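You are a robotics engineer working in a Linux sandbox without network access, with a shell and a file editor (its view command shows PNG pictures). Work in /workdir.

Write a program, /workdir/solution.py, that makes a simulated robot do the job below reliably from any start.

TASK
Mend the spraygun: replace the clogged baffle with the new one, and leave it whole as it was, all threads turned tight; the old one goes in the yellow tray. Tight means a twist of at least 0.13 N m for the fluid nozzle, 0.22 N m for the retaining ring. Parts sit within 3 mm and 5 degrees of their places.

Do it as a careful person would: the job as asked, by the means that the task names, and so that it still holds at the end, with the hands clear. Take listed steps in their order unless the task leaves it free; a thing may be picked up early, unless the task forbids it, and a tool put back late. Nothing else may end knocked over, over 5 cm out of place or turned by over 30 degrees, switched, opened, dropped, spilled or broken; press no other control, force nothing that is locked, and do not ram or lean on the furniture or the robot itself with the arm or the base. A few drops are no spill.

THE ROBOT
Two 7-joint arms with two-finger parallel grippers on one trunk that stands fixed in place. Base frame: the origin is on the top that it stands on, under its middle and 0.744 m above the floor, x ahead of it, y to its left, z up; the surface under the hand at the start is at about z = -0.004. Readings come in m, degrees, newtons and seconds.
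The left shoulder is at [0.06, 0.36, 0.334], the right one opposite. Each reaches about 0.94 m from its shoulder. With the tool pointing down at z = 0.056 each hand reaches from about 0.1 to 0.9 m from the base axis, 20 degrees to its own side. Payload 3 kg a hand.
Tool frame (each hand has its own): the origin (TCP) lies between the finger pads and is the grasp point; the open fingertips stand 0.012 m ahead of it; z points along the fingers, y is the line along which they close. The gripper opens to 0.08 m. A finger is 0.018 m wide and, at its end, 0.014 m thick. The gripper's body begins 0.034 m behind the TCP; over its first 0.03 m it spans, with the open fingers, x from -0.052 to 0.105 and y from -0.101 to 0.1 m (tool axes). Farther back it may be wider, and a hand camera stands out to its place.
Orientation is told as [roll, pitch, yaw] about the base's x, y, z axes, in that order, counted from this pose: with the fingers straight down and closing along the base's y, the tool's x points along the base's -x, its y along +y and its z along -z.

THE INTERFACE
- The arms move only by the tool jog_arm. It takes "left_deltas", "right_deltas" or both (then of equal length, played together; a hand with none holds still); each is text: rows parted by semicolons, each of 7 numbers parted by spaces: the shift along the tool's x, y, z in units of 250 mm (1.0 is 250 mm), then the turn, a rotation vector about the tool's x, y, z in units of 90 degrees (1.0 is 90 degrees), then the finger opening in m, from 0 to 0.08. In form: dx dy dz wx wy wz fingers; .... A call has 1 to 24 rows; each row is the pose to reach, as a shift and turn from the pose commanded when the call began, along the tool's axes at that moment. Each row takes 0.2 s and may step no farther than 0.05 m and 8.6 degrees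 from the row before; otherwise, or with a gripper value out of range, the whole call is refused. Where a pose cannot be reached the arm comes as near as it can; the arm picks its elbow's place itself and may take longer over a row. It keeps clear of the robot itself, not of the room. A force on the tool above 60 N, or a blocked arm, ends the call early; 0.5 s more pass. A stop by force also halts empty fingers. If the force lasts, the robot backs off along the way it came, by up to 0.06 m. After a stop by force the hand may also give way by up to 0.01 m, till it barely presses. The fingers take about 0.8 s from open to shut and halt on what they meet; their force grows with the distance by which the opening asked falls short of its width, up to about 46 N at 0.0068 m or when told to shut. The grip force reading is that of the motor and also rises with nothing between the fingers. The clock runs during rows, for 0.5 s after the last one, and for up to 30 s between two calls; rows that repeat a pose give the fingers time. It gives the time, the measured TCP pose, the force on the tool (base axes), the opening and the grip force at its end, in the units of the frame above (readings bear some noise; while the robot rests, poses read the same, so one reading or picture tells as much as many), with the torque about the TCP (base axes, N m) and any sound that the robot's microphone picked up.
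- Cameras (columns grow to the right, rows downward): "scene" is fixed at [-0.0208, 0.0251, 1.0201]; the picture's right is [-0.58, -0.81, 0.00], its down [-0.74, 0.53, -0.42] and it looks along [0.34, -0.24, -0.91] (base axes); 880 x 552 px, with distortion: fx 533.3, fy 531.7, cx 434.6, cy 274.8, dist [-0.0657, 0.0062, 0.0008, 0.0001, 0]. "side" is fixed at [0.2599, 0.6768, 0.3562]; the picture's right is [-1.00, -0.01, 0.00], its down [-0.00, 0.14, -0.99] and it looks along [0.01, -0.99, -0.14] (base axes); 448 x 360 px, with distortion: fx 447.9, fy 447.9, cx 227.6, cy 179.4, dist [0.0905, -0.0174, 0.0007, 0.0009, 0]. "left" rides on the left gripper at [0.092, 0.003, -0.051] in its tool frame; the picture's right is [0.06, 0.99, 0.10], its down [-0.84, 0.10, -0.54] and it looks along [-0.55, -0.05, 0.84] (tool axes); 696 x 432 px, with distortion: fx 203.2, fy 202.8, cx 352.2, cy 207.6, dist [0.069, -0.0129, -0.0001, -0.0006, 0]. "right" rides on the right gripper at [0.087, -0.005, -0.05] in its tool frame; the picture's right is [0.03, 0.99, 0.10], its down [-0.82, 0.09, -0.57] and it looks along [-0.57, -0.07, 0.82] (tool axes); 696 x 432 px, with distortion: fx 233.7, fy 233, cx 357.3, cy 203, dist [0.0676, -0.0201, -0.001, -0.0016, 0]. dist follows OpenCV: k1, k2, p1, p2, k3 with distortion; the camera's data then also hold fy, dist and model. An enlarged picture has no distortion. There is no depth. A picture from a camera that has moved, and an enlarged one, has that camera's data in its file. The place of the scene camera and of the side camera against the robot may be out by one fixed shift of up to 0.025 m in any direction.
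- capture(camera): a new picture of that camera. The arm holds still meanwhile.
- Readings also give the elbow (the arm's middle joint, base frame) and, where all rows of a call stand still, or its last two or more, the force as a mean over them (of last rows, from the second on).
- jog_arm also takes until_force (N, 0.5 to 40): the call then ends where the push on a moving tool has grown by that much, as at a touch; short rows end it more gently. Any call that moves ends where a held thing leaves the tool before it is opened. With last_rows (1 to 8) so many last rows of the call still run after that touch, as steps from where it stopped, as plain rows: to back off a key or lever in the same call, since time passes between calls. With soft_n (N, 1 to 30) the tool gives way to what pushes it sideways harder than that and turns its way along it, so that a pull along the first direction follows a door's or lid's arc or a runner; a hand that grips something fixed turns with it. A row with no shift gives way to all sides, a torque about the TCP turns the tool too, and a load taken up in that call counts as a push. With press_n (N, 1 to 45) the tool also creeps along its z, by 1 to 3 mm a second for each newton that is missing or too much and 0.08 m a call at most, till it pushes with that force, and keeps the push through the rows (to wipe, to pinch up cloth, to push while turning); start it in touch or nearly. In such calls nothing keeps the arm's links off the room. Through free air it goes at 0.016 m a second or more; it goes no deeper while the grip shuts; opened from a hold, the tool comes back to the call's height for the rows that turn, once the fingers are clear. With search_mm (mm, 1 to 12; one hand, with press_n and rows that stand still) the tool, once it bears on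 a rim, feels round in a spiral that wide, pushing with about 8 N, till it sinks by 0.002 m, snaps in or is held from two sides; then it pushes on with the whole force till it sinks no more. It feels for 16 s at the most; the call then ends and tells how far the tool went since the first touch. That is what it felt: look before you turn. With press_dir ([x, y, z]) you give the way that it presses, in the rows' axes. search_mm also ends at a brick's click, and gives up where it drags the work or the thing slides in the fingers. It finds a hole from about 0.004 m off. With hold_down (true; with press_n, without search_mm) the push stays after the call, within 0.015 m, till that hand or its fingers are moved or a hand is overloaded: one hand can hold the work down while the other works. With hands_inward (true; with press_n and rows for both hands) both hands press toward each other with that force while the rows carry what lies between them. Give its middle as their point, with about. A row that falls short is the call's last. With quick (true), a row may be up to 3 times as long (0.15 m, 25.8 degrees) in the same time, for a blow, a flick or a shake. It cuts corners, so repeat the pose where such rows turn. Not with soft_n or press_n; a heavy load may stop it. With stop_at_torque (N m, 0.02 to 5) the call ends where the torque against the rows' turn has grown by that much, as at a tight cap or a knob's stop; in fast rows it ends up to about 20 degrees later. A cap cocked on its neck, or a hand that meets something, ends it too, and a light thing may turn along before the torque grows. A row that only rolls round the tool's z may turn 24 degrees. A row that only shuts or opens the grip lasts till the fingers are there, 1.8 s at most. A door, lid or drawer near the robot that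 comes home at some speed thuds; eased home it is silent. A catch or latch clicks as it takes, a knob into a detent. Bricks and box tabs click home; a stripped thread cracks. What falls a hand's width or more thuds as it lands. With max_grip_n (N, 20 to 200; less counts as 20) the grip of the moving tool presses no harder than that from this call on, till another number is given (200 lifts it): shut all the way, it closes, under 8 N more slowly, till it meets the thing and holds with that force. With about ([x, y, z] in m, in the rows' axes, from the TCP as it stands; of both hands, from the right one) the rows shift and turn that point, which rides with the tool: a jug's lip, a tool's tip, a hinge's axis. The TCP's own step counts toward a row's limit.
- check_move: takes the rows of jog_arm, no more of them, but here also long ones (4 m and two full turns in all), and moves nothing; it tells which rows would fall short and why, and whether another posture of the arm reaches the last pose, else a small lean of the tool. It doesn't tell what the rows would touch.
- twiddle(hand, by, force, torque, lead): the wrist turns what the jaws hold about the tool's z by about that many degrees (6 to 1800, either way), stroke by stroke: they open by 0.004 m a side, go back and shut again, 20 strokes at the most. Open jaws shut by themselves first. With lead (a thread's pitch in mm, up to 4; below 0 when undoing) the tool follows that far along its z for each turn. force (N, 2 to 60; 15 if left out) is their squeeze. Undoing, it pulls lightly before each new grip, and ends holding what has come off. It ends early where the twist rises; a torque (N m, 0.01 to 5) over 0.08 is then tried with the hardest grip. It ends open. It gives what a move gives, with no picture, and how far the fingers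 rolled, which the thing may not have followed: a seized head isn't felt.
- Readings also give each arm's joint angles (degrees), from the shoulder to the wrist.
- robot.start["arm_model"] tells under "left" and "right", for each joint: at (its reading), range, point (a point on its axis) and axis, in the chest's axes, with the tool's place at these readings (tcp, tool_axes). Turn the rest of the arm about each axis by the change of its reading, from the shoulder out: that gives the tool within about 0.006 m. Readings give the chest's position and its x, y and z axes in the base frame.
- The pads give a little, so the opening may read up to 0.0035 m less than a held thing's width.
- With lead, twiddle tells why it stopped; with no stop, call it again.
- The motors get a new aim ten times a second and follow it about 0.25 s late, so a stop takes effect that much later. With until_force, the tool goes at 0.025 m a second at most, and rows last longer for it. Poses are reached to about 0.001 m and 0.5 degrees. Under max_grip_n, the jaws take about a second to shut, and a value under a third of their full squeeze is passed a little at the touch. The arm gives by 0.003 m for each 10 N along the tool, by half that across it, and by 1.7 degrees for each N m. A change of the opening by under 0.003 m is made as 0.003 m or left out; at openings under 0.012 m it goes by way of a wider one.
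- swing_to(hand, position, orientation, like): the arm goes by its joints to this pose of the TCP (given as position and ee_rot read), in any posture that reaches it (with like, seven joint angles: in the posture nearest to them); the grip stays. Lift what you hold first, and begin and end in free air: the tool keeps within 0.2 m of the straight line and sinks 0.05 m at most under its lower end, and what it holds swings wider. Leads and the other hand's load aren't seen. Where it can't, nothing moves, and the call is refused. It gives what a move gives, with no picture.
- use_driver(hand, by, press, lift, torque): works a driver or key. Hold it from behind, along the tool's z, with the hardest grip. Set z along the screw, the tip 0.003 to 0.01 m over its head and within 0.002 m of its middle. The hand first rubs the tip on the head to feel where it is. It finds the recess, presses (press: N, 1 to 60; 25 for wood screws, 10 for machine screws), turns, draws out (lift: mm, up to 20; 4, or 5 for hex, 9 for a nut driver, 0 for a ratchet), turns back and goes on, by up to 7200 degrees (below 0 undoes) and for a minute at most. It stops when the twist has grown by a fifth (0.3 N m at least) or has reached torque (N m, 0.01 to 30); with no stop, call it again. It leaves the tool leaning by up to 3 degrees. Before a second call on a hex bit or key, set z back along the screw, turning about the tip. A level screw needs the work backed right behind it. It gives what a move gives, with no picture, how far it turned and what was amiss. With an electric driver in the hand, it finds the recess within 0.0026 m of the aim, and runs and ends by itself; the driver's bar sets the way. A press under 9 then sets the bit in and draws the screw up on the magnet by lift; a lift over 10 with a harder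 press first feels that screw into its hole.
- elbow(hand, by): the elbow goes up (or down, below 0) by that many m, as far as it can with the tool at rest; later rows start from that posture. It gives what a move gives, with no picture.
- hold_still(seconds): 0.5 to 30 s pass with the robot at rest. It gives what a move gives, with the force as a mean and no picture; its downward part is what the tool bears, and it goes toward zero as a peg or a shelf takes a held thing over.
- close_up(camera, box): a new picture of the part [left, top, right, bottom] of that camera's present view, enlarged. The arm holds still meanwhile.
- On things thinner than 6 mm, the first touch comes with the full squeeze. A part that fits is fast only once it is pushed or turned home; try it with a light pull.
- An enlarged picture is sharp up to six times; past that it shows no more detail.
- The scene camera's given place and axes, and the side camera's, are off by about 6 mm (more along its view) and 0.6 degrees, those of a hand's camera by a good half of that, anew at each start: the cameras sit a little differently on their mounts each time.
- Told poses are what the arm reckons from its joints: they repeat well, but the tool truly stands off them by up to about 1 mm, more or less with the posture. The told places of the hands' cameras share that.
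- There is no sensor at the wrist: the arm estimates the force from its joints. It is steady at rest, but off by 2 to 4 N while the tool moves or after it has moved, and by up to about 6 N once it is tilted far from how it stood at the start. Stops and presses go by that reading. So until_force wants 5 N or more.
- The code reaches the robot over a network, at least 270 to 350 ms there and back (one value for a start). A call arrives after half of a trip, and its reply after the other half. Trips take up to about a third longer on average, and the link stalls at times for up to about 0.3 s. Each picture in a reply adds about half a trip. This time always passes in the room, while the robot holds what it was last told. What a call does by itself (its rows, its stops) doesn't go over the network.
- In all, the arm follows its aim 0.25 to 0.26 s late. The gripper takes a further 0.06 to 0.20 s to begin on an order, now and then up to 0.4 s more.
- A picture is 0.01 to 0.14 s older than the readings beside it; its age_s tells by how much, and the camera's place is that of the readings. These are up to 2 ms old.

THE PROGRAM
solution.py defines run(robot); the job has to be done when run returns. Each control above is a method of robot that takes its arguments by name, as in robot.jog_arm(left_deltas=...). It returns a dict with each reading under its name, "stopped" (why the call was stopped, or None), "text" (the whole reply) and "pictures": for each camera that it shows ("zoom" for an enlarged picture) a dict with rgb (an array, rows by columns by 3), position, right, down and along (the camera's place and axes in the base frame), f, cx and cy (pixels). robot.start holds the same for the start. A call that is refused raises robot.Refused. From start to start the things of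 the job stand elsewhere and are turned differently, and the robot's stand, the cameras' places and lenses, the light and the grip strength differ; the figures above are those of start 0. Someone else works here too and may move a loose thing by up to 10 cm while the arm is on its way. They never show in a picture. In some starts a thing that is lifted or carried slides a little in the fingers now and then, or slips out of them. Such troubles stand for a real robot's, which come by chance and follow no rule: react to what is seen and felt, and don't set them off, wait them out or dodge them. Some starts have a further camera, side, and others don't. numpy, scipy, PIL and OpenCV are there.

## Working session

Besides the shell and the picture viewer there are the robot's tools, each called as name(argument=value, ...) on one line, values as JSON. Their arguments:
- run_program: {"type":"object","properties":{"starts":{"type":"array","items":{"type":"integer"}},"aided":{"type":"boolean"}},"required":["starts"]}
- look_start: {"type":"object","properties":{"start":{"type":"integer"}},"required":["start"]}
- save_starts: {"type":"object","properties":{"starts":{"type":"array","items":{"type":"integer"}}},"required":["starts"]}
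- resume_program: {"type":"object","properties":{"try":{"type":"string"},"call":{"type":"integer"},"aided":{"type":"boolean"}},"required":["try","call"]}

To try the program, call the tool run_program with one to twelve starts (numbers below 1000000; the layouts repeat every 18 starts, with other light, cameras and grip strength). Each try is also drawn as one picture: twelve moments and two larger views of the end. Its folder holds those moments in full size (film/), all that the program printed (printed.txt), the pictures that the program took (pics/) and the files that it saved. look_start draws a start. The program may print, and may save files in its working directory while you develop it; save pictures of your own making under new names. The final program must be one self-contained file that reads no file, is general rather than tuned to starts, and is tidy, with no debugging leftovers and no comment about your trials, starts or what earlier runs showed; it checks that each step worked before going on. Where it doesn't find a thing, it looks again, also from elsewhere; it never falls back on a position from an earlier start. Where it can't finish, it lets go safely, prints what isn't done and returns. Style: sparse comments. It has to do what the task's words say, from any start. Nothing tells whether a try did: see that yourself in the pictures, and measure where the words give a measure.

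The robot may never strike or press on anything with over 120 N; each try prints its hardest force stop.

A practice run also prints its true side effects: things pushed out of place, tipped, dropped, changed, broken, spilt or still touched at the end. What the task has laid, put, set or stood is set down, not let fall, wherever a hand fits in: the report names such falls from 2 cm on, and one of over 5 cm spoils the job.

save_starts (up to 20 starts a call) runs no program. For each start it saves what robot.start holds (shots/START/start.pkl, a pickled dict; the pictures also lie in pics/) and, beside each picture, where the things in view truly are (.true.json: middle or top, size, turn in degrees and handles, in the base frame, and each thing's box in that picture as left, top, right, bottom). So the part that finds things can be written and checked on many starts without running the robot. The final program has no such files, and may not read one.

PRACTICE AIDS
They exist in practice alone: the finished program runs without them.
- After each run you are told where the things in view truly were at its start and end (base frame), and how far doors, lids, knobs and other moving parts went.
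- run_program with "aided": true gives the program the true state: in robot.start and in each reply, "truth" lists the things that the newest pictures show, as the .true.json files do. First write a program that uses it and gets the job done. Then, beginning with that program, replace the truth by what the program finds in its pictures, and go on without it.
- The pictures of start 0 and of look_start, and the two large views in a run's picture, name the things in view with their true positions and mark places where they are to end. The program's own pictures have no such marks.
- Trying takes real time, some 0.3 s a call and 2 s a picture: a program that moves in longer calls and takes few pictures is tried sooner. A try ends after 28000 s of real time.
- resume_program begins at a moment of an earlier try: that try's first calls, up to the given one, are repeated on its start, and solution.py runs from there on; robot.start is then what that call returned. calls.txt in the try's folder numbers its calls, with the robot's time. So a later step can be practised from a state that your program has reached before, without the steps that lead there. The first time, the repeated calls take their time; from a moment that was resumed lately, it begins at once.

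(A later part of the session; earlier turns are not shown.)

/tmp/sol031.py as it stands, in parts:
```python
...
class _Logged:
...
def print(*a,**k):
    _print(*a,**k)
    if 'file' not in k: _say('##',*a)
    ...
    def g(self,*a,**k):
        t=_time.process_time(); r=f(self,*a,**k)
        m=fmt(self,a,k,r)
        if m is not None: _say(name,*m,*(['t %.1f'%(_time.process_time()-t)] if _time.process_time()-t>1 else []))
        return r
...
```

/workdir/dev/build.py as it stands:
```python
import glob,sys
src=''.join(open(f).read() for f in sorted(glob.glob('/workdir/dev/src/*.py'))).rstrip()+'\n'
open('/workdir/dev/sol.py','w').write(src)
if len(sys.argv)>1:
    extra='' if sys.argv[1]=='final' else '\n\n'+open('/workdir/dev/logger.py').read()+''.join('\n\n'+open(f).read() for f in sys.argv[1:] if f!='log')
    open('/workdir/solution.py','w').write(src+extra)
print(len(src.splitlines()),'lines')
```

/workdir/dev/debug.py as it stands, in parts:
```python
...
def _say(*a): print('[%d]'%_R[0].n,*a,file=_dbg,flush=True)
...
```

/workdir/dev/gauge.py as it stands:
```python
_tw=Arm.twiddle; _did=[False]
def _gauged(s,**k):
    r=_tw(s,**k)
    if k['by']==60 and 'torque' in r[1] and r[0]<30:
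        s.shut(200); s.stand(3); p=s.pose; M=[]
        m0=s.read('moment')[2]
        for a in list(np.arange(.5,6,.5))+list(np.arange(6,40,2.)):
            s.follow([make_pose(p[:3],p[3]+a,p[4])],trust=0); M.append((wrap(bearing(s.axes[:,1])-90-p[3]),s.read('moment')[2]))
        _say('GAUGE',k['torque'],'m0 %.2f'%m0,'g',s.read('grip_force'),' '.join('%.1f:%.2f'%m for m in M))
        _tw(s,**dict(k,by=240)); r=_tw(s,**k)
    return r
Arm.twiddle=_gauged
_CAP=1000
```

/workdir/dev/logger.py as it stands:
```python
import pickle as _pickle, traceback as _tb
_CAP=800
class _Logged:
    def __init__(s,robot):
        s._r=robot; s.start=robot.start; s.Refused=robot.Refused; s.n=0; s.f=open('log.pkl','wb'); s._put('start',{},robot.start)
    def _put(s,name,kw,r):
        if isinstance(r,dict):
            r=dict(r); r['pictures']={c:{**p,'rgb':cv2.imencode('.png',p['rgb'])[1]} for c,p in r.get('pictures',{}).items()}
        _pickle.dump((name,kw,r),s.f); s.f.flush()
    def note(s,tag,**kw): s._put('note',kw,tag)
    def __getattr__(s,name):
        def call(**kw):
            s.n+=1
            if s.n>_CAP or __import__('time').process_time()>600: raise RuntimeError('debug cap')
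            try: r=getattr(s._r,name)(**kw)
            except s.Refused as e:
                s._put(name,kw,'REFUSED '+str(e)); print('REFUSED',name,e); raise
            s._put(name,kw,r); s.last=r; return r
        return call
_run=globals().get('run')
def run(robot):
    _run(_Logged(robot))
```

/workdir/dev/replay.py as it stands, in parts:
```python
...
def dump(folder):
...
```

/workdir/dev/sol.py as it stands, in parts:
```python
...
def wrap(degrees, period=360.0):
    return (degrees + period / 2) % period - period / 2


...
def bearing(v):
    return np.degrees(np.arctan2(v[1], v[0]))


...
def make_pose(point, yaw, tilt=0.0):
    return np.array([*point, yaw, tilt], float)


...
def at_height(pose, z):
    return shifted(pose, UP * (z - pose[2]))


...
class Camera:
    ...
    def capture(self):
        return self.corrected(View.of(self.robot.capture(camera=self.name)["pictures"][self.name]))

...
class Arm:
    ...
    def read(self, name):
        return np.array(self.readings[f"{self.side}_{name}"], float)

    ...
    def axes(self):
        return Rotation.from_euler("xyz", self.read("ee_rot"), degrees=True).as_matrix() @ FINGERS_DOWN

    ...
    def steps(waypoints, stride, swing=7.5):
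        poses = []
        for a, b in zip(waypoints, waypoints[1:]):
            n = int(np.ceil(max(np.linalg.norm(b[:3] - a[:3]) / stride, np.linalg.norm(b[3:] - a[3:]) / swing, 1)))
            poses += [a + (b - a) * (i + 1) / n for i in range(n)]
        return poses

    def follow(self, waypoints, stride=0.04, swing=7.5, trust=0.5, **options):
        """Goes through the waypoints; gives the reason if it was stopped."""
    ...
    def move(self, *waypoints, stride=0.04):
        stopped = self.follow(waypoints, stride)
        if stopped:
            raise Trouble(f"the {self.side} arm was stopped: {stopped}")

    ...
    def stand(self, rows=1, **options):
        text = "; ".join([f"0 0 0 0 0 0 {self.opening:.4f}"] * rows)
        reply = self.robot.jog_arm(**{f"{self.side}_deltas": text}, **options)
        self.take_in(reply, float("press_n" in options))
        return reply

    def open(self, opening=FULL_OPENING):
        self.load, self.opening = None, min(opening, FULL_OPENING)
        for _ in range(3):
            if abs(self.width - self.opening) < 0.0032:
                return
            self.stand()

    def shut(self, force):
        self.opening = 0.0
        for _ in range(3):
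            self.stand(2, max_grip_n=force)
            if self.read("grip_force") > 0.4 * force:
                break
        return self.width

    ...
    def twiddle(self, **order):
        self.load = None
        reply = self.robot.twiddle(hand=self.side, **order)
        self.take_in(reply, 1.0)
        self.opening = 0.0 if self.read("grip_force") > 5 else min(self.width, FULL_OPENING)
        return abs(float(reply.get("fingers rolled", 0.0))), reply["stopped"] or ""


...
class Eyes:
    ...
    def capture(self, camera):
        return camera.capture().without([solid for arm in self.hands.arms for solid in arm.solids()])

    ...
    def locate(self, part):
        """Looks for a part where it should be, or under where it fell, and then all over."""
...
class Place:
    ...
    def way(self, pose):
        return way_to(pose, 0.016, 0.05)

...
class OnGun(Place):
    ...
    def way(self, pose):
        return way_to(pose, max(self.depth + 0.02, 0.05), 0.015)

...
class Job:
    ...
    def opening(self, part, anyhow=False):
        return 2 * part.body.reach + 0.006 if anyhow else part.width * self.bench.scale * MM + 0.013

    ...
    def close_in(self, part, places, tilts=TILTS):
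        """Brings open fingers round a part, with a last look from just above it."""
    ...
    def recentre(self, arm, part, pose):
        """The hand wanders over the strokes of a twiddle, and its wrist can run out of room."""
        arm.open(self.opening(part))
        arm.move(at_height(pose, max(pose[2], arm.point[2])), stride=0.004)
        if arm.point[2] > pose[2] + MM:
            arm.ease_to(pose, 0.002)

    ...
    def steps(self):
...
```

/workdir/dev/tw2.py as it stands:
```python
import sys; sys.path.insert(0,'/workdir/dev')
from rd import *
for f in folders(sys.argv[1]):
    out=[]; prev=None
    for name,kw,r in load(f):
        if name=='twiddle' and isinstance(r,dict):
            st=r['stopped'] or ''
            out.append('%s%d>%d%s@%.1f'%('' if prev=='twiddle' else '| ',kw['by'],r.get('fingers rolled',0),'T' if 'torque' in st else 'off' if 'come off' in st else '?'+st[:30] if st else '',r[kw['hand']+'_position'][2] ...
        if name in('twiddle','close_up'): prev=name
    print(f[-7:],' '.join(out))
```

run_program(starts=[114,115,127,128,130,132,134,135,136,137,144,149], aided=true)

```text
start 114: the program ran to its end; ended at 1385 s after 506 calls; force stops 0; side effects: none; picture: runs/037_start114/film.png
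truly, at the start (base frame, m): baffle middle [0.217, -0.031, -0.003], turned 50.0 degrees; air cap middle [0.161, -0.031, 0.17], turned 130.0 degrees; retaining ring middle [0.161, -0.031, 0.147], turned 130.0 degrees; yellow tray top [0.156, 0.22, -0.004], turned -50.0 degrees
truly, at the end (base frame, m): baffle middle [0.162, -0.031, 0.148], turned 180.0 degrees; air cap middle [0.161, -0.031, 0.17], turned 130.0 degrees; fluid nozzle middle [0.161, -0.031, 0.16], turned -150.0 degrees; retaining ring middle [0.161, -0.031, 0.147], turned -180.0 degrees; clogged baffle middle [0.156, 0.221, 0.001], turned 40.0 degrees; yellow tray top [0.156, 0.22, -0.004], turned -50.0 degrees
done: find the gun
done: find the new baffle
the retaining ring slipped out of the fingers; trying again
done: take the retaining ring off
done: take the air cap off
the fluid nozzle slipped out of the fingers; trying again
done: take the fluid nozzle out
done: put the clogged baffle in the tray
the right arm was stopped: the pose is out of reach; trying again
done: fit the new baffle
done: fit and tighten the fluid nozzle
done: fit the air cap
done: fit and tighten the retaining ring
done: see that the clogged baffle is in the tray

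start 115: the program ran to its end; ended at 1283 s after 445 calls; force stops 0; side effects: none; picture: runs/037_start115/film.png
truly, at the start (base frame, m): baffle middle [0.164, -0.258, 0.002], turned -6.0 degrees; air cap middle [0.249, -0.012, 0.176], turned -86.0 degrees; retaining ring middle [0.249, -0.012, 0.153], turned -86.0 degrees; yellow tray top [0.054, -0.161, 0.0], turned -164.0 degrees; leaflet middle [0.536, -0.016, 0.13], turned -76.0 degrees
truly, at the end (base frame, m): baffle middle [0.249, -0.012, 0.153], turned -3.0 degrees; air cap middle [0.249, -0.012, 0.176], turned -86.0 degrees; retaining ring middle [0.249, -0.012, 0.153], turned -81.0 degrees; clogged baffle middle [0.057, -0.161, 0.006], turned 52.0 degrees; yellow tray top [0.054, -0.161, 0.0], turned -164.0 degrees
done: find the gun
done: find the new baffle
done: take the retaining ring off
done: take the air cap off
done: take the fluid nozzle out
the clogged baffle slipped out of the fingers; trying again
done: put the clogged baffle in the tray
done: fit the new baffle
done: fit and tighten the fluid nozzle
done: fit the air cap
done: fit and tighten the retaining ring
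done: see that the clogged baffle is in the tray

start 127: the program ran to its end; ended at 1174 s after 425 calls; force stops 0; side effects: none; picture: runs/037_start127/film.png
truly, at the start (base frame, m): baffle middle [0.157, -0.158, 0.006], turned 72.0 degrees; air cap middle [0.116, 0.044, 0.18], turned -51.0 degrees; retaining ring middle [0.116, 0.044, 0.156], turned -51.0 degrees; yellow tray top [0.305, -0.237, 0.004], turned -52.0 degrees; leaflet middle [0.497, 0.028, 0.134], turned -65.0 degrees
truly, at the end (base frame, m): baffle middle [0.117, 0.044, 0.157], turned 38.0 degrees; air cap middle [0.116, 0.044, 0.18], turned -50.0 degrees; fluid nozzle middle [0.116, 0.044, 0.169], turned -11.0 degrees; retaining ring middle [0.116, 0.044, 0.156], turned -176.0 degrees; clogged baffle middle [0.305, -0.241, 0.009], turned -36.0 degrees; yellow tray top [0.305, -0.238, 0.004], turned -52.0 degrees; cleaner tin middle [0.127, 0.592, 0.067], turned 3.0 degrees
done: find the gun
done: find the new baffle
done: take the retaining ring off
done: take the air cap off
done: take the fluid nozzle out
done: put the clogged baffle in the tray
done: fit the new baffle
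done: fit and tighten the fluid nozzle
done: fit the air cap
done: fit and tighten the retaining ring
done: see that the clogged baffle is in the tray

start 128: the program ran to its end; ended at 1130 s after 416 calls; force stops 0; side effects: none; picture: runs/037_start128/film.png
truly, at the start (base frame, m): baffle middle [0.309, -0.017, -0.001], turned -147.0 degrees; air cap middle [0.266, -0.05, 0.157], turned -86.0 degrees; retaining ring middle [0.266, -0.05, 0.136], turned -86.0 degrees; yellow tray top [0.132, -0.123, -0.002], turned -18.0 degrees; leaflet middle [0.578, -0.272, 0.134], turned -75.0 degrees; cleaner tin middle [0.59, 0.316, 0.06], turned -50.0 degrees
truly, at the end (base frame, m): baffle middle [0.266, -0.05, 0.136], turned -160.0 degrees; air cap middle [0.265, -0.05, 0.157], turned -86.0 degrees; fluid nozzle middle [0.266, -0.05, 0.148], turned -158.0 degrees; retaining ring middle [0.266, -0.05, 0.136], turned -125.0 degrees; clogged baffle middle [0.136, -0.124, 0.003], turned -87.0 degrees; yellow tray top [0.132, -0.123, -0.002], turned -18.0 degrees
done: find the gun
done: find the new baffle
done: take the retaining ring off
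done: take the air cap off
done: take the fluid nozzle out
done: put the clogged baffle in the tray
the new baffle has been moved; trying again
done: fit the new baffle
done: fit and tighten the fluid nozzle
done: fit the air cap
done: fit and tighten the retaining ring
done: see that the clogged baffle is in the tray

start 130: the program ran to its end; ended at 1103 s after 397 calls; force stops 0; side effects: none; picture: runs/037_start130/film.png
truly, at the start (base frame, m): baffle middle [0.345, -0.158, -0.004], turned 55.0 degrees; air cap middle [0.192, -0.081, 0.163], turned -50.0 degrees; retaining ring middle [0.192, -0.081, 0.141], turned -50.0 degrees; yellow tray top [0.463, -0.295, -0.006], turned -40.0 degrees; leaflet middle [0.486, 0.066, 0.129], turned -44.0 degrees; yellow tray middle [0.463, -0.295, 0.002], turned -40.0 degrees
truly, at the end (base frame, m): baffle middle [0.193, -0.081, 0.141], turned 119.0 degrees; air cap middle [0.193, -0.081, 0.163], turned -50.0 degrees; retaining ring middle [0.192, -0.081, 0.141], turned -74.0 degrees; clogged baffle middle [0.462, -0.297, -0.001], turned -50.0 degrees; yellow tray top [0.463, -0.295, -0.006], turned -40.0 degrees; cleaner tin middle [0.219, 0.492, 0.057], turned -43.0 degrees
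done: find the gun
done: find the new baffle
done: take the retaining ring off
done: take the air cap off
done: take the fluid nozzle out
done: put the clogged baffle in the tray
done: fit the new baffle
done: fit and tighten the fluid nozzle
done: fit the air cap
done: fit and tighten the retaining ring
done: see that the clogged baffle is in the tray

start 132: the program ran to its end; ended at 1161 s after 457 calls; force stops 0; side effects: none; picture: runs/037_start132/film.png
truly, at the start (base frame, m): baffle middle [0.217, -0.031, -0.003], turned 50.0 degrees; air cap middle [0.161, -0.031, 0.17], turned 130.0 degrees; retaining ring middle [0.161, -0.031, 0.147], turned 130.0 degrees; yellow tray top [0.156, 0.22, -0.004], turned -50.0 degrees
truly, at the end (base frame, m): baffle middle [0.161, -0.031, 0.148], turned 151.0 degrees; air cap middle [0.161, -0.031, 0.17], turned 130.0 degrees; retaining ring middle [0.161, -0.031, 0.147], turned -175.0 degrees; clogged baffle middle [0.154, 0.219, 0.001], turned 99.0 degrees; yellow tray top [0.156, 0.22, -0.004], turned -50.0 degrees
done: find the gun
done: find the new baffle
done: take the retaining ring off
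done: take the air cap off
done: take the fluid nozzle out
done: put the clogged baffle in the tray
done: fit the new baffle
done: fit and tighten the fluid nozzle
done: fit the air cap
done: fit and tighten the retaining ring
done: see that the clogged baffle is in the tray

start 134: the program ran to its end; ended at 1152 s after 410 calls; force stops 0; side effects: none; picture: runs/037_start134/film.png
truly, at the start (base frame, m): baffle middle [0.289, -0.394, -0.002], turned -169.0 degrees; air cap middle [0.291, -0.095, 0.17], turned -90.0 degrees; retaining ring middle [0.291, -0.095, 0.147], turned -90.0 degrees; yellow tray top [0.114, -0.161, -0.004], turned 5.0 degrees; leaflet middle [0.477, -0.216, 0.123], turned -84.0 degrees
truly, at the end (base frame, m): baffle middle [0.291, -0.094, 0.147], turned 0.0 degrees; air cap middle [0.291, -0.094, 0.17], turned -90.0 degrees; retaining ring middle [0.291, -0.095, 0.147], turned -157.0 degrees; clogged baffle middle [0.116, -0.158, 0.002], turned -135.0 degrees; yellow tray top [0.114, -0.161, -0.004], turned 5.0 degrees
done: find the gun
done: find the new baffle
done: take the retaining ring off
done: take the air cap off
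done: take the fluid nozzle out
done: put the clogged baffle in the tray
done: fit the new baffle
done: fit and tighten the fluid nozzle
done: fit the air cap
done: fit and tighten the retaining ring
done: see that the clogged baffle is in the tray

start 135: the program ran to its end; ended at 1152 s after 408 calls; force stops 0; side effects: none; picture: runs/037_start135/film.png
truly, at the start (base frame, m): baffle middle [0.133, -0.043, -0.005], turned -151.0 degrees; air cap middle [0.199, 0.091, 0.155], turned -91.0 degrees; retaining ring middle [0.199, 0.091, 0.134], turned -91.0 degrees; yellow tray top [0.077, -0.167, -0.006], turned 23.0 degrees; leaflet middle [0.393, -0.173, 0.117], turned -84.0 degrees; cleaner tin middle [0.541, 0.517, 0.055], turned -99.0 degrees
truly, at the end (base frame, m): baffle middle [0.2, 0.091, 0.135], turned 163.0 degrees; air cap middle [0.2, 0.091, 0.155], turned -91.0 degrees; retaining ring middle [0.199, 0.091, 0.134], turned -125.0 degrees; clogged baffle middle [0.08, -0.168, -0.001], turned -46.0 degrees; yellow tray top [0.077, -0.168, -0.006], turned 23.0 degrees
done: find the gun
done: find the new baffle
done: take the retaining ring off
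done: take the air cap off
done: take the fluid nozzle out
done: put the clogged baffle in the tray
done: fit the new baffle
done: fit and tighten the fluid nozzle
done: fit the air cap
done: fit and tighten the retaining ring
done: see that the clogged baffle is in the tray

start 136: the program ran to its end; ended at 1594 s after 515 calls; force stops 0; side effects: none; picture: runs/037_start136/film.png
truly, at the start (base frame, m): baffle middle [0.179, -0.077, -0.002], turned -51.0 degrees; air cap middle [0.078, -0.092, 0.16], turned 85.0 degrees; retaining ring middle [0.078, -0.092, 0.138], turned 85.0 degrees; yellow tray top [0.184, 0.132, -0.004], turned -58.0 degrees
truly, at the end (base frame, m): baffle middle [0.078, -0.092, 0.139], turned 132.0 degrees; air cap middle [0.078, -0.092, 0.16], turned 85.0 degrees; retaining ring middle [0.078, -0.092, 0.138], turned -56.0 degrees; clogged baffle middle [0.192, 0.13, 0.002], turned 163.0 degrees; yellow tray top [0.184, 0.134, -0.004], turned -58.0 degrees
done: find the gun
done: find the new baffle
done: take the retaining ring off
done: take the air cap off
done: take the fluid nozzle out
done: put the clogged baffle in the tray
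done: fit the new baffle
done: fit and tighten the fluid nozzle
done: fit the air cap
done: fit and tighten the retaining ring
done: see that the clogged baffle is in the tray

start 137: the program ran to its end; ended at 1249 s after 447 calls; force stops 0; side effects: none; picture: runs/037_start137/film.png
truly, at the start (base frame, m): baffle middle [0.406, 0.048, -0.003], turned -52.0 degrees; air cap middle [0.378, -0.164, 0.172], turned 92.0 degrees; fluid nozzle middle [0.378, -0.164, 0.162], turned 32.0 degrees; retaining ring middle [0.378, -0.164, 0.149], turned 92.0 degrees; yellow tray top [0.481, 0.145, -0.004], turned 170.0 degrees
truly, at the end (base frame, m): baffle middle [0.378, -0.164, 0.149], turned -76.0 degrees; air cap middle [0.378, -0.165, 0.172], turned 91.0 degrees; fluid nozzle middle [0.378, -0.164, 0.161], turned 87.0 degrees; retaining ring middle [0.378, -0.164, 0.149], turned 157.0 degrees; clogged baffle middle [0.478, 0.152, 0.001], turned 122.0 degrees; yellow tray top [0.481, 0.145, -0.004], turned 170.0 degrees
done: find the gun
done: find the new baffle
done: take the retaining ring off
done: take the air cap off
done: take the fluid nozzle out
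done: put the clogged baffle in the tray
done: fit the new baffle
done: fit and tighten the fluid nozzle
done: fit the air cap
done: fit and tighten the retaining ring
done: see that the clogged baffle is in the tray

start 144: the program ran to its end; ended at 1096 s after 403 calls; force stops 0; side effects: none; picture: runs/037_start144/film.png
truly, at the start (base frame, m): baffle middle [0.107, -0.232, 0.002], turned -63.0 degrees; air cap middle [0.299, 0.026, 0.159], turned -87.0 degrees; retaining ring middle [0.299, 0.026, 0.138], turned -87.0 degrees; yellow tray top [0.174, -0.162, 0.0], turned 98.0 degrees; leaflet middle [0.584, -0.147, 0.135], turned -100.0 degrees; cleaner tin middle [0.653, 0.422, 0.056], turned -46.0 degrees
truly, at the end (base frame, m): baffle middle [0.299, 0.026, 0.139], turned -27.0 degrees; air cap middle [0.299, 0.026, 0.159], turned -87.0 degrees; retaining ring middle [0.299, 0.026, 0.138], turned 93.0 degrees; clogged baffle middle [0.17, -0.129, 0.005], turned -147.0 degrees; yellow tray top [0.174, -0.162, 0.0], turned 98.0 degrees
done: find the gun
done: find the new baffle
done: take the retaining ring off
done: take the air cap off
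done: take the fluid nozzle out
done: put the clogged baffle in the tray
done: fit the new baffle
done: fit and tighten the fluid nozzle
done: fit the air cap
done: fit and tighten the retaining ring
done: see that the clogged baffle is in the tray

start 149: the program ran to its end; ended at 1301 s after 478 calls; force stops 0; side effects: none; picture: runs/037_start149/film.png
truly, at the start (base frame, m): baffle middle [0.257, -0.075, 0.0], turned 80.0 degrees; air cap middle [0.297, -0.081, 0.158], turned -87.0 degrees; retaining ring middle [0.297, -0.081, 0.137], turned -87.0 degrees; yellow tray top [0.276, -0.318, -0.001], turned -124.0 degrees; leaflet middle [0.503, -0.167, 0.137], turned -84.0 degrees; yellow tray middle [0.276, -0.318, 0.007], turned -124.0 degrees
truly, at the end (base frame, m): baffle middle [0.297, -0.081, 0.138], turned 145.0 degrees; air cap middle [0.297, -0.081, 0.158], turned -87.0 degrees; retaining ring middle [0.297, -0.081, 0.137], turned -63.0 degrees; clogged baffle middle [0.273, -0.323, 0.004], turned 78.0 degrees; yellow tray top [0.276, -0.318, -0.001], turned -124.0 degrees
done: find the gun
done: find the new baffle
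done: take the retaining ring off
done: take the air cap off
the new baffle slipped out of the fingers; trying again
done: take the fluid nozzle out
done: put the clogged baffle in the tray
done: fit the new baffle
done: fit and tighten the fluid nozzle
done: fit the air cap
done: fit and tighten the retaining ring
done: see that the clogged baffle is in the tray
```

```bash
cd /workdir; cp -r dev/src dev/src_v6; cat > /tmp/t11.py <<'E'
import glob,numpy as np,cv2
im=np.full((900,1400,3),255,np.uint8)
for i,f in enumerate(sorted(glob.glob('/workdir/runs/037_*'))):
    for l in open(f+'/debug.txt'):
        if 'GAUGE' in l:
            w=l.split(); M=np.array([[float(v) for v in x.split(':')] for x in w[7:]]); ring=float(w[2])>.3
            k=M[:,1].argmin(); print(f[-3:],'ring' if ring else 'nozz','m0',w[4],'g',w[6],'peak %.2f@%.1f tail %.2f sd %.2f => %.2f'%(M[k,1],M[k,0],M[-8:,1].mean(),M[-8:,1].std(),M[-8:,1].mean()-M[k,1]))
            ox,oy=(i%4)*350+10,(i//4)*300+100
            for y in(0,.13,.22,.5): cv2.line(im,(ox,oy+int(y*200)),(ox+330,oy+int(y*200)),(200,200,200))
            cv2.polylines(im,[np.c_[ox+M[:,0]*8,oy-(M[:,1]-M[-8:,1].mean())*200].astype(np.int32)],False,(255,0,0) if ring else (0,0,255),1,cv2.LINE_AA); cv2.putText(im,f[-3:],(ox+200,oy-50),0,.6,0)
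cv2.imwrite('/workdir/pics/g.png',im)
E
python3 /tmp/t11.py; python3 dev/tw2.py '037_*' | cut -c1-600 | sed 's/.*off@[0-9.]* |//' ; grep -B6 -A3 "out of reach" runs/037_start114/debug.txt | cut -c1-200
```

```text
114 nozz m0 0.05 g 58.5 peak -0.36@5.2 tail 0.00 sd 0.07 => 0.36
114 ring m0 0.05 g 58.4 peak -0.23@2.4 tail 0.00 sd 0.07 => 0.23
115 nozz m0 -0.14 g 59.8 peak -0.38@0.7 tail -0.03 sd 0.04 => 0.35
115 nozz m0 -0.07 g 59.9 peak -0.34@1.0 tail -0.13 sd 0.07 => 0.21
115 ring m0 -0.05 g 59.7 peak -0.35@4.8 tail -0.10 sd 0.05 => 0.25
127 nozz m0 -0.01 g 37.5 peak -0.13@2.1 tail 0.03 sd 0.06 => 0.15
127 ring m0 -0.15 g 36.2 peak -0.33@-0.1 tail 0.12 sd 0.05 => 0.45
128 nozz m0 0.25 g 33.8 peak 0.04@2.4 tail 0.18 sd 0.07 => 0.14
128 ring m0 0.15 g 32.9 peak -0.01@0.7 tail 0.17 sd 0.04 => 0.18
130 nozz m0 -0.02 g 58.4 peak -0.21@2.9 tail -0.08 sd 0.05 => 0.13
130 ring m0 0.00 g 57.6 peak -0.41@3.8 tail -0.10 sd 0.05 => 0.31
132 nozz m0 0.21 g 49.9 peak -0.09@1.4 tail 0.15 sd 0.09 => 0.24
132 ring m0 0.26 g 50.1 peak -0.25@2.8 tail 0.14 sd 0.07 => 0.39
134 nozz m0 -0.01 g 33.0 peak -0.19@2.9 tail 0.01 sd 0.05 => 0.21
134 ring m0 0.34 g 31.9 peak -0.12@4.7 tail 0.02 sd 0.04 => 0.14
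135 nozz m0 0.11 g 57.0 peak -0.12@3.5 tail 0.07 sd 0.04 => 0.19
135 ring m0 0.20 g 57.2 peak -0.22@2.9 tail 0.04 sd 0.07 => 0.26
136 nozz m0 0.12 g 45.0 peak -0.14@7.9 tail 0.08 sd 0.04 => 0.22
136 nozz m0 0.06 g 44.9 peak -0.07@10.0 tail 0.11 sd 0.04 => 0.18
136 nozz m0 0.27 g 45.4 peak -0.06@36.1 tail 0.08 sd 0.08 => 0.14
136 ring m0 0.11 g 45.0 peak -0.28@3.9 tail 0.03 sd 0.03 => 0.31
137 nozz m0 0.02 g 38.9 peak -0.26@5.2 tail -0.06 sd 0.05 => 0.20
137 nozz m0 0.02 g 38.6 peak -0.34@13.9 tail -0.19 sd 0.08 => 0.15
137 ring m0 0.08 g 39.0 peak -0.37@11.6 tail -0.07 sd 0.12 => 0.30
144 nozz m0 -0.04 g 53.7 peak -0.21@7.5 tail 0.06 sd 0.04 => 0.27
144 ring m0 -0.05 g 53.5 peak -0.30@0.1 tail 0.06 sd 0.06 => 0.36
149 nozz m0 0.06 g 47.2 peak -0.09@7.7 tail 0.08 sd 0.03 => 0.17
149 ring m0 0.32 g 47.2 peak 0.00@9.8 tail 0.11 sd 0.04 => 0.11
 360>360@172.2 360>360@172.0 240>240@171.8 240>2T@171.3 60>60@171.4 240>61T@171.0 60>40T@170.5 60>1T@170.3 240>21T@170.0 60>2T@170.0 | 360>360@164.0 360>360@163.5 360>360@163.4 360>22T@160.6 60>1T@160.5 240>32T@160.3 60>0T@160.2
 360>360@178.0 360>360@176.7 360>360@174.7 360>197T@176.0 60>1T@175.8 240>32T@175.5 60>60@175.1 240>1T@175.0 60>2T@174.9 240>31T@174.5 60>8T@174.6 | 360>360@170.1 360>360@168.2 360>360@166.3 360>168T@164.9 60>1T@164.7 240>32T@164.4 60>1T@164.3
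 360>360@182.9 360>360@181.6 360>360@180.0 360>184T@179.6 60>1T@179.5 240>31T@178.9 60>0T@178.7 | 360>360@172.6 360>360@172.0 360>313T@171.4 60>2T@171.2 240>31T@170.4 60>1T@170.2
 360>360@161.2 360>360@160.3 360>360@160.6 240>2T@160.6 60>1T@160.5 240>46T@160.4 60>1T@160.4 | 360>360@151.7 360>360@150.7 360>360@149.7 360>41T@149.3 60>1T@149.1 240>31T@149.2 60>2T@149.2
 360>360@166.0 360>360@165.2 360>323T@163.5 60>1T@163.3 240>22T@163.2 60>1T@163.4 | 360>360@157.9 360>360@155.9 360>360@153.8 360>231T@154.7 60>1T@154.6 240>21T@154.2 60>1T@154.3
 360>360@172.5 360>360@171.7 360>142T@171.2 60>2T@171.0 240>32T@171.2 60>1T@171.0 | 360>360@163.8 360>360@161.6 360>360@160.0 360>11T@160.1 60>1T@159.6 240>21T@159.5 60>1T@159.3
 360>360@171.2 360>360@169.9 360>135T@169.5 60>0T@169.4 240>21T@169.4 60>0T@169.2 | 360>360@163.3 360>360@162.1 360>360@160.6 360>32T@160.1 60>1T@160.0 240>32T@159.6 60>2T@159.3
 360>360@158.8 360>360@158.1 360>360@157.2 360>360@156.3 240>63T@156.1 60>21T@156.0 240>22T@155.8 60>1T@155.8 | 360>360@149.7 360>360@148.4 360>241T@146.9 60>1T@146.7 240>31T@146.6 60>2T@146.0
 360>360@162.1 360>360@160.9 360>222T@160.0 60>2T@159.9 240>46T@160.1 60>0?the arm has no room for the st@160.1 60>2T@161.1 240>46T@161.3 60>0?the arm has no room for the st@161.3 60>1T@161.3 240>22T@161.2 60>2T@161.1 | 360>360@155.5 360>360@154.7 360>360@152.7 360>210T@151.3 60>0T@151.1 240>31T@151.3 60>1T@151.5
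 360>360@172.8 360>360@171.6 360>321T@170.5 60>2T@170.3 240>46T@170.2 60>60@170.2 240>2T@170.2 60>51T@170.1 60>50T@170.8 60>51T@170.5 60>0T@170.4 240>2T@170.6 60>1T@170.5 | 360>360@163.6 360>360@161.5 360>311T@160.0 60>1T@159.9 240>37T@159.9 60>0T@159.6
 360>360@162.7 360>360@162.0 360>286T@161.8 60>1T@162.0 240>22T@162.6 60>1T@162.5 | 360>360@154.8 360>360@153.4 360>360@151.2 360>184T@150.1 60>1T@149.8 240>31T@149.6 60>2T@149.1
 360>360@162.5 360>360@161.6 360>360@160.8 360>246T@159.9 60>60@159.8 240>2T@159.7 60>0T@159.6 240>22T@159.4 60>2T@159.3 | 360>360@152.0 360>360@151.1 360>197T@149.7 60>2T@149.5 240>32T@149.5 60>2T@149.4
[234] sight_in_hand baffle sup 0.62 o [ 0.7 -0.1 16.8] d [-1.2 -0.2  1. ] lean -9.7 yaw -114.1 s 1.112 rng 0.10 n 21 t 0.3
[234] look_in_hand => o [ 1.8 -0.  16.1] lean -10.1
[238] feel right TOUCH [-0.3  0.1  8. ] [-0.5  0.7  1.5]
[238] lower InTray True off [-0.3  0.1 -0. ] [156.  221.   11.3  90.  -10.1]
[241] sight_loose baffle sup 0.70 o [156.2 221.3  -5. ] d [ 0.6 -0.9 -0.1] lean 0.6 yaw 24.9 s 1.112 rng 0.15 n 27 t 0.4
[241] ## done: put the clogged baffle in the tray
[243] ## the right arm was stopped: the pose is out of reach; trying again
[245] sight_loose nozzle sup 0.45 o [ 292.6 -168.6   -6.9] d [0.2 2.7 0.2] lean 0.2 yaw 24.4 s 1.112 rng 0.18 n 75 t 0.7
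[248] can_follow right [156.5 220.9  22.6 120.   -9.8] 10 row 7: the arm would meet the other arm; short by 0.026 m and 6.0 degrees; anoth
[249] can_follow right [156.5 220.9  22.6 120.   -9.8] 10 row 8: the arm would meet the other arm; short by 0.122 m and 19.0 degrees; anot
```

View /workdir/pics/g.png

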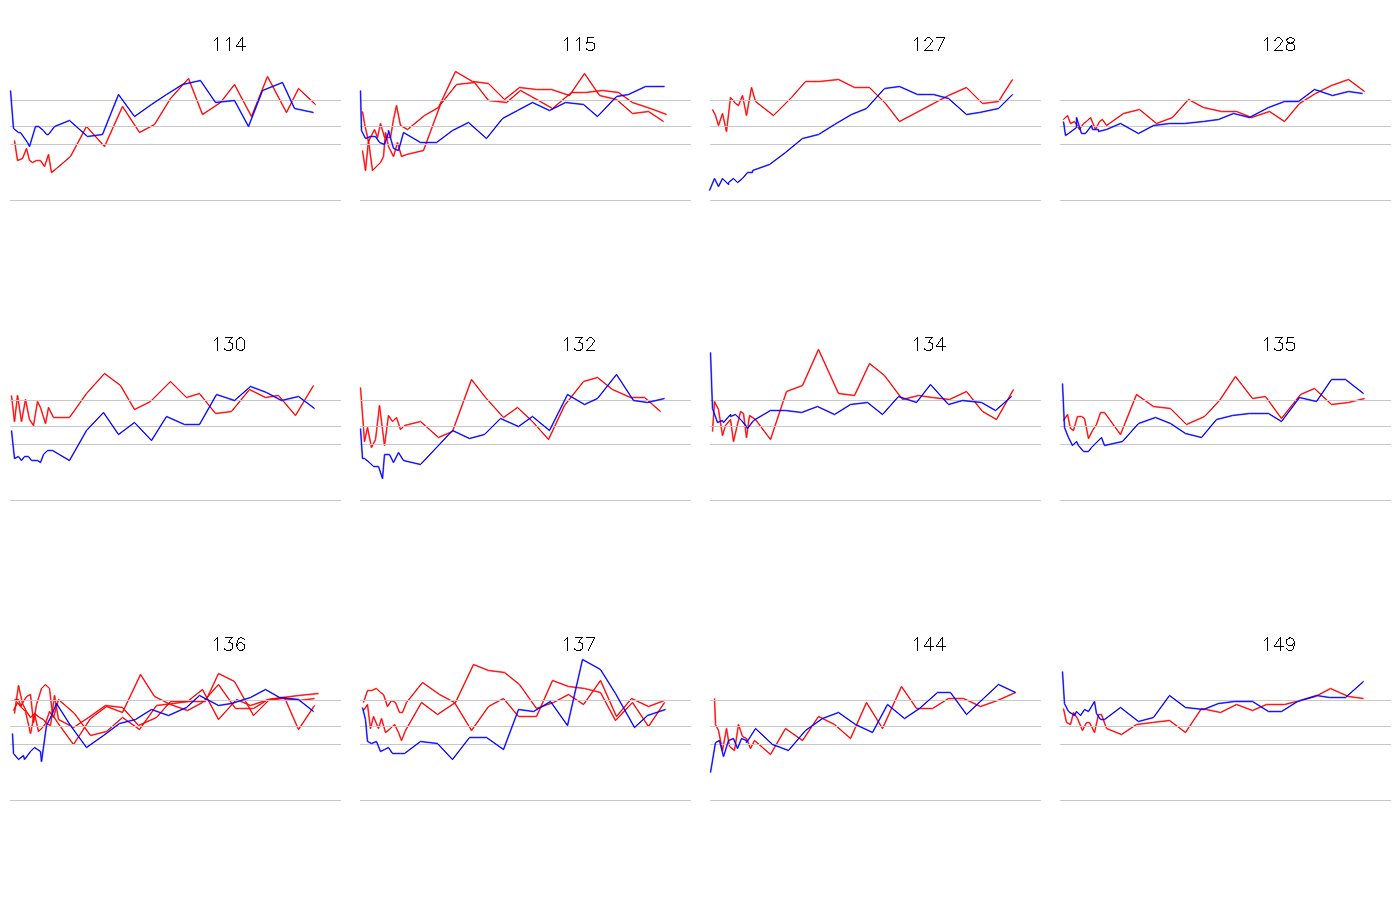

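```bash
cd /workdir; cat > dev/curve.py <<'E'
_CAP=1500
def run(robot):
    robot=_R[0]=_Logged(robot); J=Job(robot); B=J.bench; S=J.steps(); out={}
    def ty(q):
        t=[t for t in robot.last['truth'] if t['name']==q.name]
        return t[0]['yaw'] if t else np.nan
    def study(q,torques):
        J.eyes.locate(q); arm,way=J.close_in(q,[],(0,)); p=way[2]; D=out[q.name]={}
        robot.capture(camera=arm.side)
        def sweep(tag,angles):
            M=D[tag]=[]
            for a in angles:
                arm.follow([make_pose(p[:3],p[3]+a,p[4])],trust=0.2)
                M.append((a,wrap(bearing(arm.axes[:,1])-90-p[3]),arm.read('moment')[2],ty(q),float(arm.read('grip_force'))))
                if 'sound' in robot.last['text']: _say(q.name,tag,a,robot.last['text'].split('sound')[1][:80])
        A=[*range(0,60,3),*range(60,-90,-3),*range(-90,61,3)]
        sweep('open',A[:101]); arm.shut(200); arm.stand(3); sweep('shut',A)
        T=D['tw']=[]
        for X in torques:
            J.recentre(arm,q,p); arm.twiddle(by=-100,force=60,lead=-0.2); J.recentre(arm,q,p); row=[X,ty(q)]
            for by in(240,60,60):
                r=arm.twiddle(by=by,force=45,lead=0.2,torque=X); row.append((r[0],r[1][:12],ty(q)))
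                if 'sound' in robot.last['text']: _say(q.name,X,robot.last['text'].split('sound')[1][:80])
            T.append(row)
        arm.open(J.opening(q)); arm.move(at_height(arm.pose,way[0][2]),stride=.012)
        _pickle.dump(out,open('curve.pkl','wb'))
    S[0][1](); S[1][1](); study(B.ring,(.35,.35,.5,.7)); S[2][1](); S[3][1](); study(B.nozzle,(.2,.2,.3,.45))
E
python3 dev/build.py dev/debug.py dev/curve.py
```

```text
2243 lines
```

run_program(starts=[115,127,128,130,134,137,144,149], aided=true)

```text
start 115: the program ran to its end; ended at 1393 s after 666 calls; force stops 0; side effects: none; picture: runs/038_start115/film.png
truly, at the start (base frame, m): baffle middle [0.164, -0.258, 0.002], turned -6.0 degrees; air cap middle [0.249, -0.012, 0.176], turned -86.0 degrees; retaining ring middle [0.249, -0.012, 0.153], turned -86.0 degrees; yellow tray top [0.054, -0.161, 0.0], turned -164.0 degrees; leaflet middle [0.536, -0.016, 0.13], turned -76.0 degrees
truly, at the end (base frame, m): baffle middle [0.164, -0.258, 0.002], turned -6.0 degrees; air cap middle [0.381, -0.12, 0.013], turned -115.0 degrees; fluid nozzle middle [0.249, -0.012, 0.165], turned -82.0 degrees; retaining ring middle [0.381, -0.217, 0.009], turned -105.0 degrees; clogged baffle middle [0.249, -0.012, 0.153], turned -89.0 degrees; yellow tray top [0.054, -0.161, 0.0], turned -164.0 degrees; leaflet middle [0.536, -0.016, 0.13], turned -76.0 degrees; yellow tray middle [0.054, -0.161, 0.008], turned -164.0 degrees

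start 127: the program ran to its end; ended at 1361 s after 655 calls; force stops 0; side effects: none; picture: runs/038_start127/film.png
truly, at the start (base frame, m): baffle middle [0.157, -0.158, 0.006], turned 72.0 degrees; air cap middle [0.116, 0.044, 0.18], turned -51.0 degrees; retaining ring middle [0.116, 0.044, 0.156], turned -51.0 degrees; yellow tray top [0.305, -0.237, 0.004], turned -52.0 degrees; leaflet middle [0.497, 0.028, 0.134], turned -65.0 degrees
truly, at the end (base frame, m): baffle middle [0.157, -0.158, 0.006], turned 72.0 degrees; air cap middle [0.345, -0.095, 0.017], turned -36.0 degrees; fluid nozzle middle [0.116, 0.044, 0.169], turned -75.0 degrees; retaining ring middle [0.296, 0.031, 0.013], turned -15.0 degrees; clogged baffle middle [0.116, 0.044, 0.157], turned -53.0 degrees; yellow tray top [0.305, -0.237, 0.004], turned -52.0 degrees; leaflet middle [0.497, 0.028, 0.134], turned -65.0 degrees; yellow tray middle [0.305, -0.237, 0.012], turned -52.0 degrees

start 128: the program ran to its end; ended at 1409 s after 659 calls; force stops 0; side effects: none; picture: runs/038_start128/film.png
truly, at the start (base frame, m): baffle middle [0.309, -0.017, -0.001], turned -147.0 degrees; air cap middle [0.266, -0.05, 0.157], turned -86.0 degrees; retaining ring middle [0.266, -0.05, 0.136], turned -86.0 degrees; yellow tray top [0.132, -0.123, -0.002], turned -18.0 degrees; leaflet middle [0.578, -0.272, 0.134], turned -75.0 degrees; cleaner tin middle [0.59, 0.316, 0.06], turned -50.0 degrees
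truly, at the end (base frame, m): baffle middle [0.309, -0.017, -0.001], turned -147.0 degrees; air cap middle [0.464, 0.163, 0.01], turned -56.0 degrees; fluid nozzle middle [0.266, -0.05, 0.148], turned -84.0 degrees; retaining ring middle [0.462, 0.066, 0.006], turned -52.0 degrees; clogged baffle middle [0.266, -0.05, 0.136], turned -99.0 degrees; yellow tray top [0.132, -0.123, -0.002], turned -18.0 degrees; yellow tray middle [0.132, -0.123, 0.006], turned -18.0 degrees; leaflet middle [0.578, -0.272, 0.134], turned -75.0 degrees

start 130: the program ran to its end; ended at 1395 s after 668 calls; force stops 0; side effects: none; picture: runs/038_start130/film.png
truly, at the start (base frame, m): baffle middle [0.345, -0.158, -0.004], turned 55.0 degrees; air cap middle [0.192, -0.081, 0.163], turned -50.0 degrees; retaining ring middle [0.192, -0.081, 0.141], turned -50.0 degrees; yellow tray top [0.463, -0.295, -0.006], turned -40.0 degrees; leaflet middle [0.486, 0.066, 0.129], turned -44.0 degrees; yellow tray middle [0.463, -0.295, 0.002], turned -40.0 degrees
truly, at the end (base frame, m): baffle middle [0.345, -0.158, -0.004], turned 55.0 degrees; air cap middle [0.341, -0.061, 0.006], turned -35.0 degrees; fluid nozzle middle [0.192, -0.081, 0.153], turned -52.0 degrees; retaining ring middle [0.261, 0.019, 0.003], turned 142.0 degrees; clogged baffle middle [0.192, -0.081, 0.142], turned -58.0 degrees; yellow tray top [0.463, -0.295, -0.006], turned -40.0 degrees; leaflet middle [0.486, 0.066, 0.129], turned -44.0 degrees; yellow tray middle [0.463, -0.295, 0.002], turned -40.0 degrees

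start 134: the program ran to its end; ended at 1334 s after 657 calls; force stops 0; side effects: none; picture: runs/038_start134/film.png
truly, at the start (base frame, m): baffle middle [0.289, -0.394, -0.002], turned -169.0 degrees; air cap middle [0.291, -0.095, 0.17], turned -90.0 degrees; retaining ring middle [0.291, -0.095, 0.147], turned -90.0 degrees; yellow tray top [0.114, -0.161, -0.004], turned 5.0 degrees; leaflet middle [0.477, -0.216, 0.123], turned -84.0 degrees
truly, at the end (base frame, m): baffle middle [0.289, -0.394, -0.002], turned -169.0 degrees; air cap middle [0.183, 0.021, 0.009], turned -135.0 degrees; fluid nozzle middle [0.291, -0.095, 0.159], turned -96.0 degrees; retaining ring middle [0.295, 0.101, 0.005], turned -71.0 degrees; clogged baffle middle [0.291, -0.095, 0.147], turned -93.0 degrees; yellow tray top [0.114, -0.161, -0.004], turned 5.0 degrees; leaflet middle [0.477, -0.216, 0.123], turned -84.0 degrees; yellow tray middle [0.114, -0.161, 0.004], turned 5.0 degrees

start 137: the program ran to its end; ended at 1350 s after 661 calls; force stops 0; side effects: none; picture: runs/038_start137/film.png
truly, at the start (base frame, m): baffle middle [0.406, 0.048, -0.003], turned -52.0 degrees; air cap middle [0.378, -0.164, 0.172], turned 92.0 degrees; fluid nozzle middle [0.378, -0.164, 0.162], turned 32.0 degrees; retaining ring middle [0.378, -0.164, 0.149], turned 92.0 degrees; yellow tray top [0.481, 0.145, -0.004], turned 170.0 degrees
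truly, at the end (base frame, m): baffle middle [0.406, 0.048, -0.003], turned -52.0 degrees; air cap middle [0.575, 0.031, 0.009], turned 122.0 degrees; fluid nozzle middle [0.378, -0.164, 0.161], turned 97.0 degrees; retaining ring middle [0.543, -0.065, 0.005], turned 108.0 degrees; clogged baffle middle [0.378, -0.164, 0.149], turned 87.0 degrees; yellow tray top [0.481, 0.145, -0.004], turned 170.0 degrees; leaflet middle [0.155, -0.07, 0.117], turned 92.0 degrees; yellow tray middle [0.481, 0.145, 0.004], turned 170.0 degrees

start 144: the program ran to its end; ended at 1376 s after 661 calls; force stops 0; side effects: none; picture: runs/038_start144/film.png
truly, at the start (base frame, m): baffle middle [0.107, -0.232, 0.002], turned -63.0 degrees; air cap middle [0.299, 0.026, 0.159], turned -87.0 degrees; retaining ring middle [0.299, 0.026, 0.138], turned -87.0 degrees; yellow tray top [0.174, -0.162, 0.0], turned 98.0 degrees; leaflet middle [0.584, -0.147, 0.135], turned -100.0 degrees; cleaner tin middle [0.653, 0.422, 0.056], turned -46.0 degrees
truly, at the end (base frame, m): baffle middle [0.107, -0.232, 0.002], turned -63.0 degrees; air cap middle [0.415, 0.094, 0.012], turned -102.0 degrees; fluid nozzle middle [0.299, 0.026, 0.15], turned -94.0 degrees; retaining ring middle [0.496, 0.221, 0.008], turned 142.0 degrees; clogged baffle middle [0.299, 0.026, 0.139], turned -93.0 degrees; yellow tray top [0.174, -0.162, 0.0], turned 98.0 degrees; yellow tray middle [0.174, -0.162, 0.008], turned 98.0 degrees; leaflet middle [0.584, -0.147, 0.135], turned -100.0 degrees

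start 149: the program ran to its end; ended at 1312 s after 669 calls; force stops 0; side effects: none; picture: runs/038_start149/film.png
truly, at the start (base frame, m): baffle middle [0.257, -0.075, 0.0], turned 80.0 degrees; air cap middle [0.297, -0.081, 0.158], turned -87.0 degrees; retaining ring middle [0.297, -0.081, 0.137], turned -87.0 degrees; yellow tray top [0.276, -0.318, -0.001], turned -124.0 degrees; leaflet middle [0.503, -0.167, 0.137], turned -84.0 degrees; yellow tray middle [0.276, -0.318, 0.007], turned -124.0 degrees
truly, at the end (base frame, m): baffle middle [0.257, -0.075, 0.0], turned 80.0 degrees; air cap middle [0.157, 0.131, 0.011], turned -57.0 degrees; fluid nozzle middle [0.297, -0.081, 0.149], turned -84.0 degrees; retaining ring middle [0.254, 0.099, 0.007], turned 120.0 degrees; clogged baffle middle [0.297, -0.081, 0.138], turned -92.0 degrees; yellow tray top [0.276, -0.318, -0.001], turned -124.0 degrees; leaflet middle [0.503, -0.167, 0.137], turned -84.0 degrees; yellow tray middle [0.276, -0.318, 0.007], turned -124.0 degrees
```

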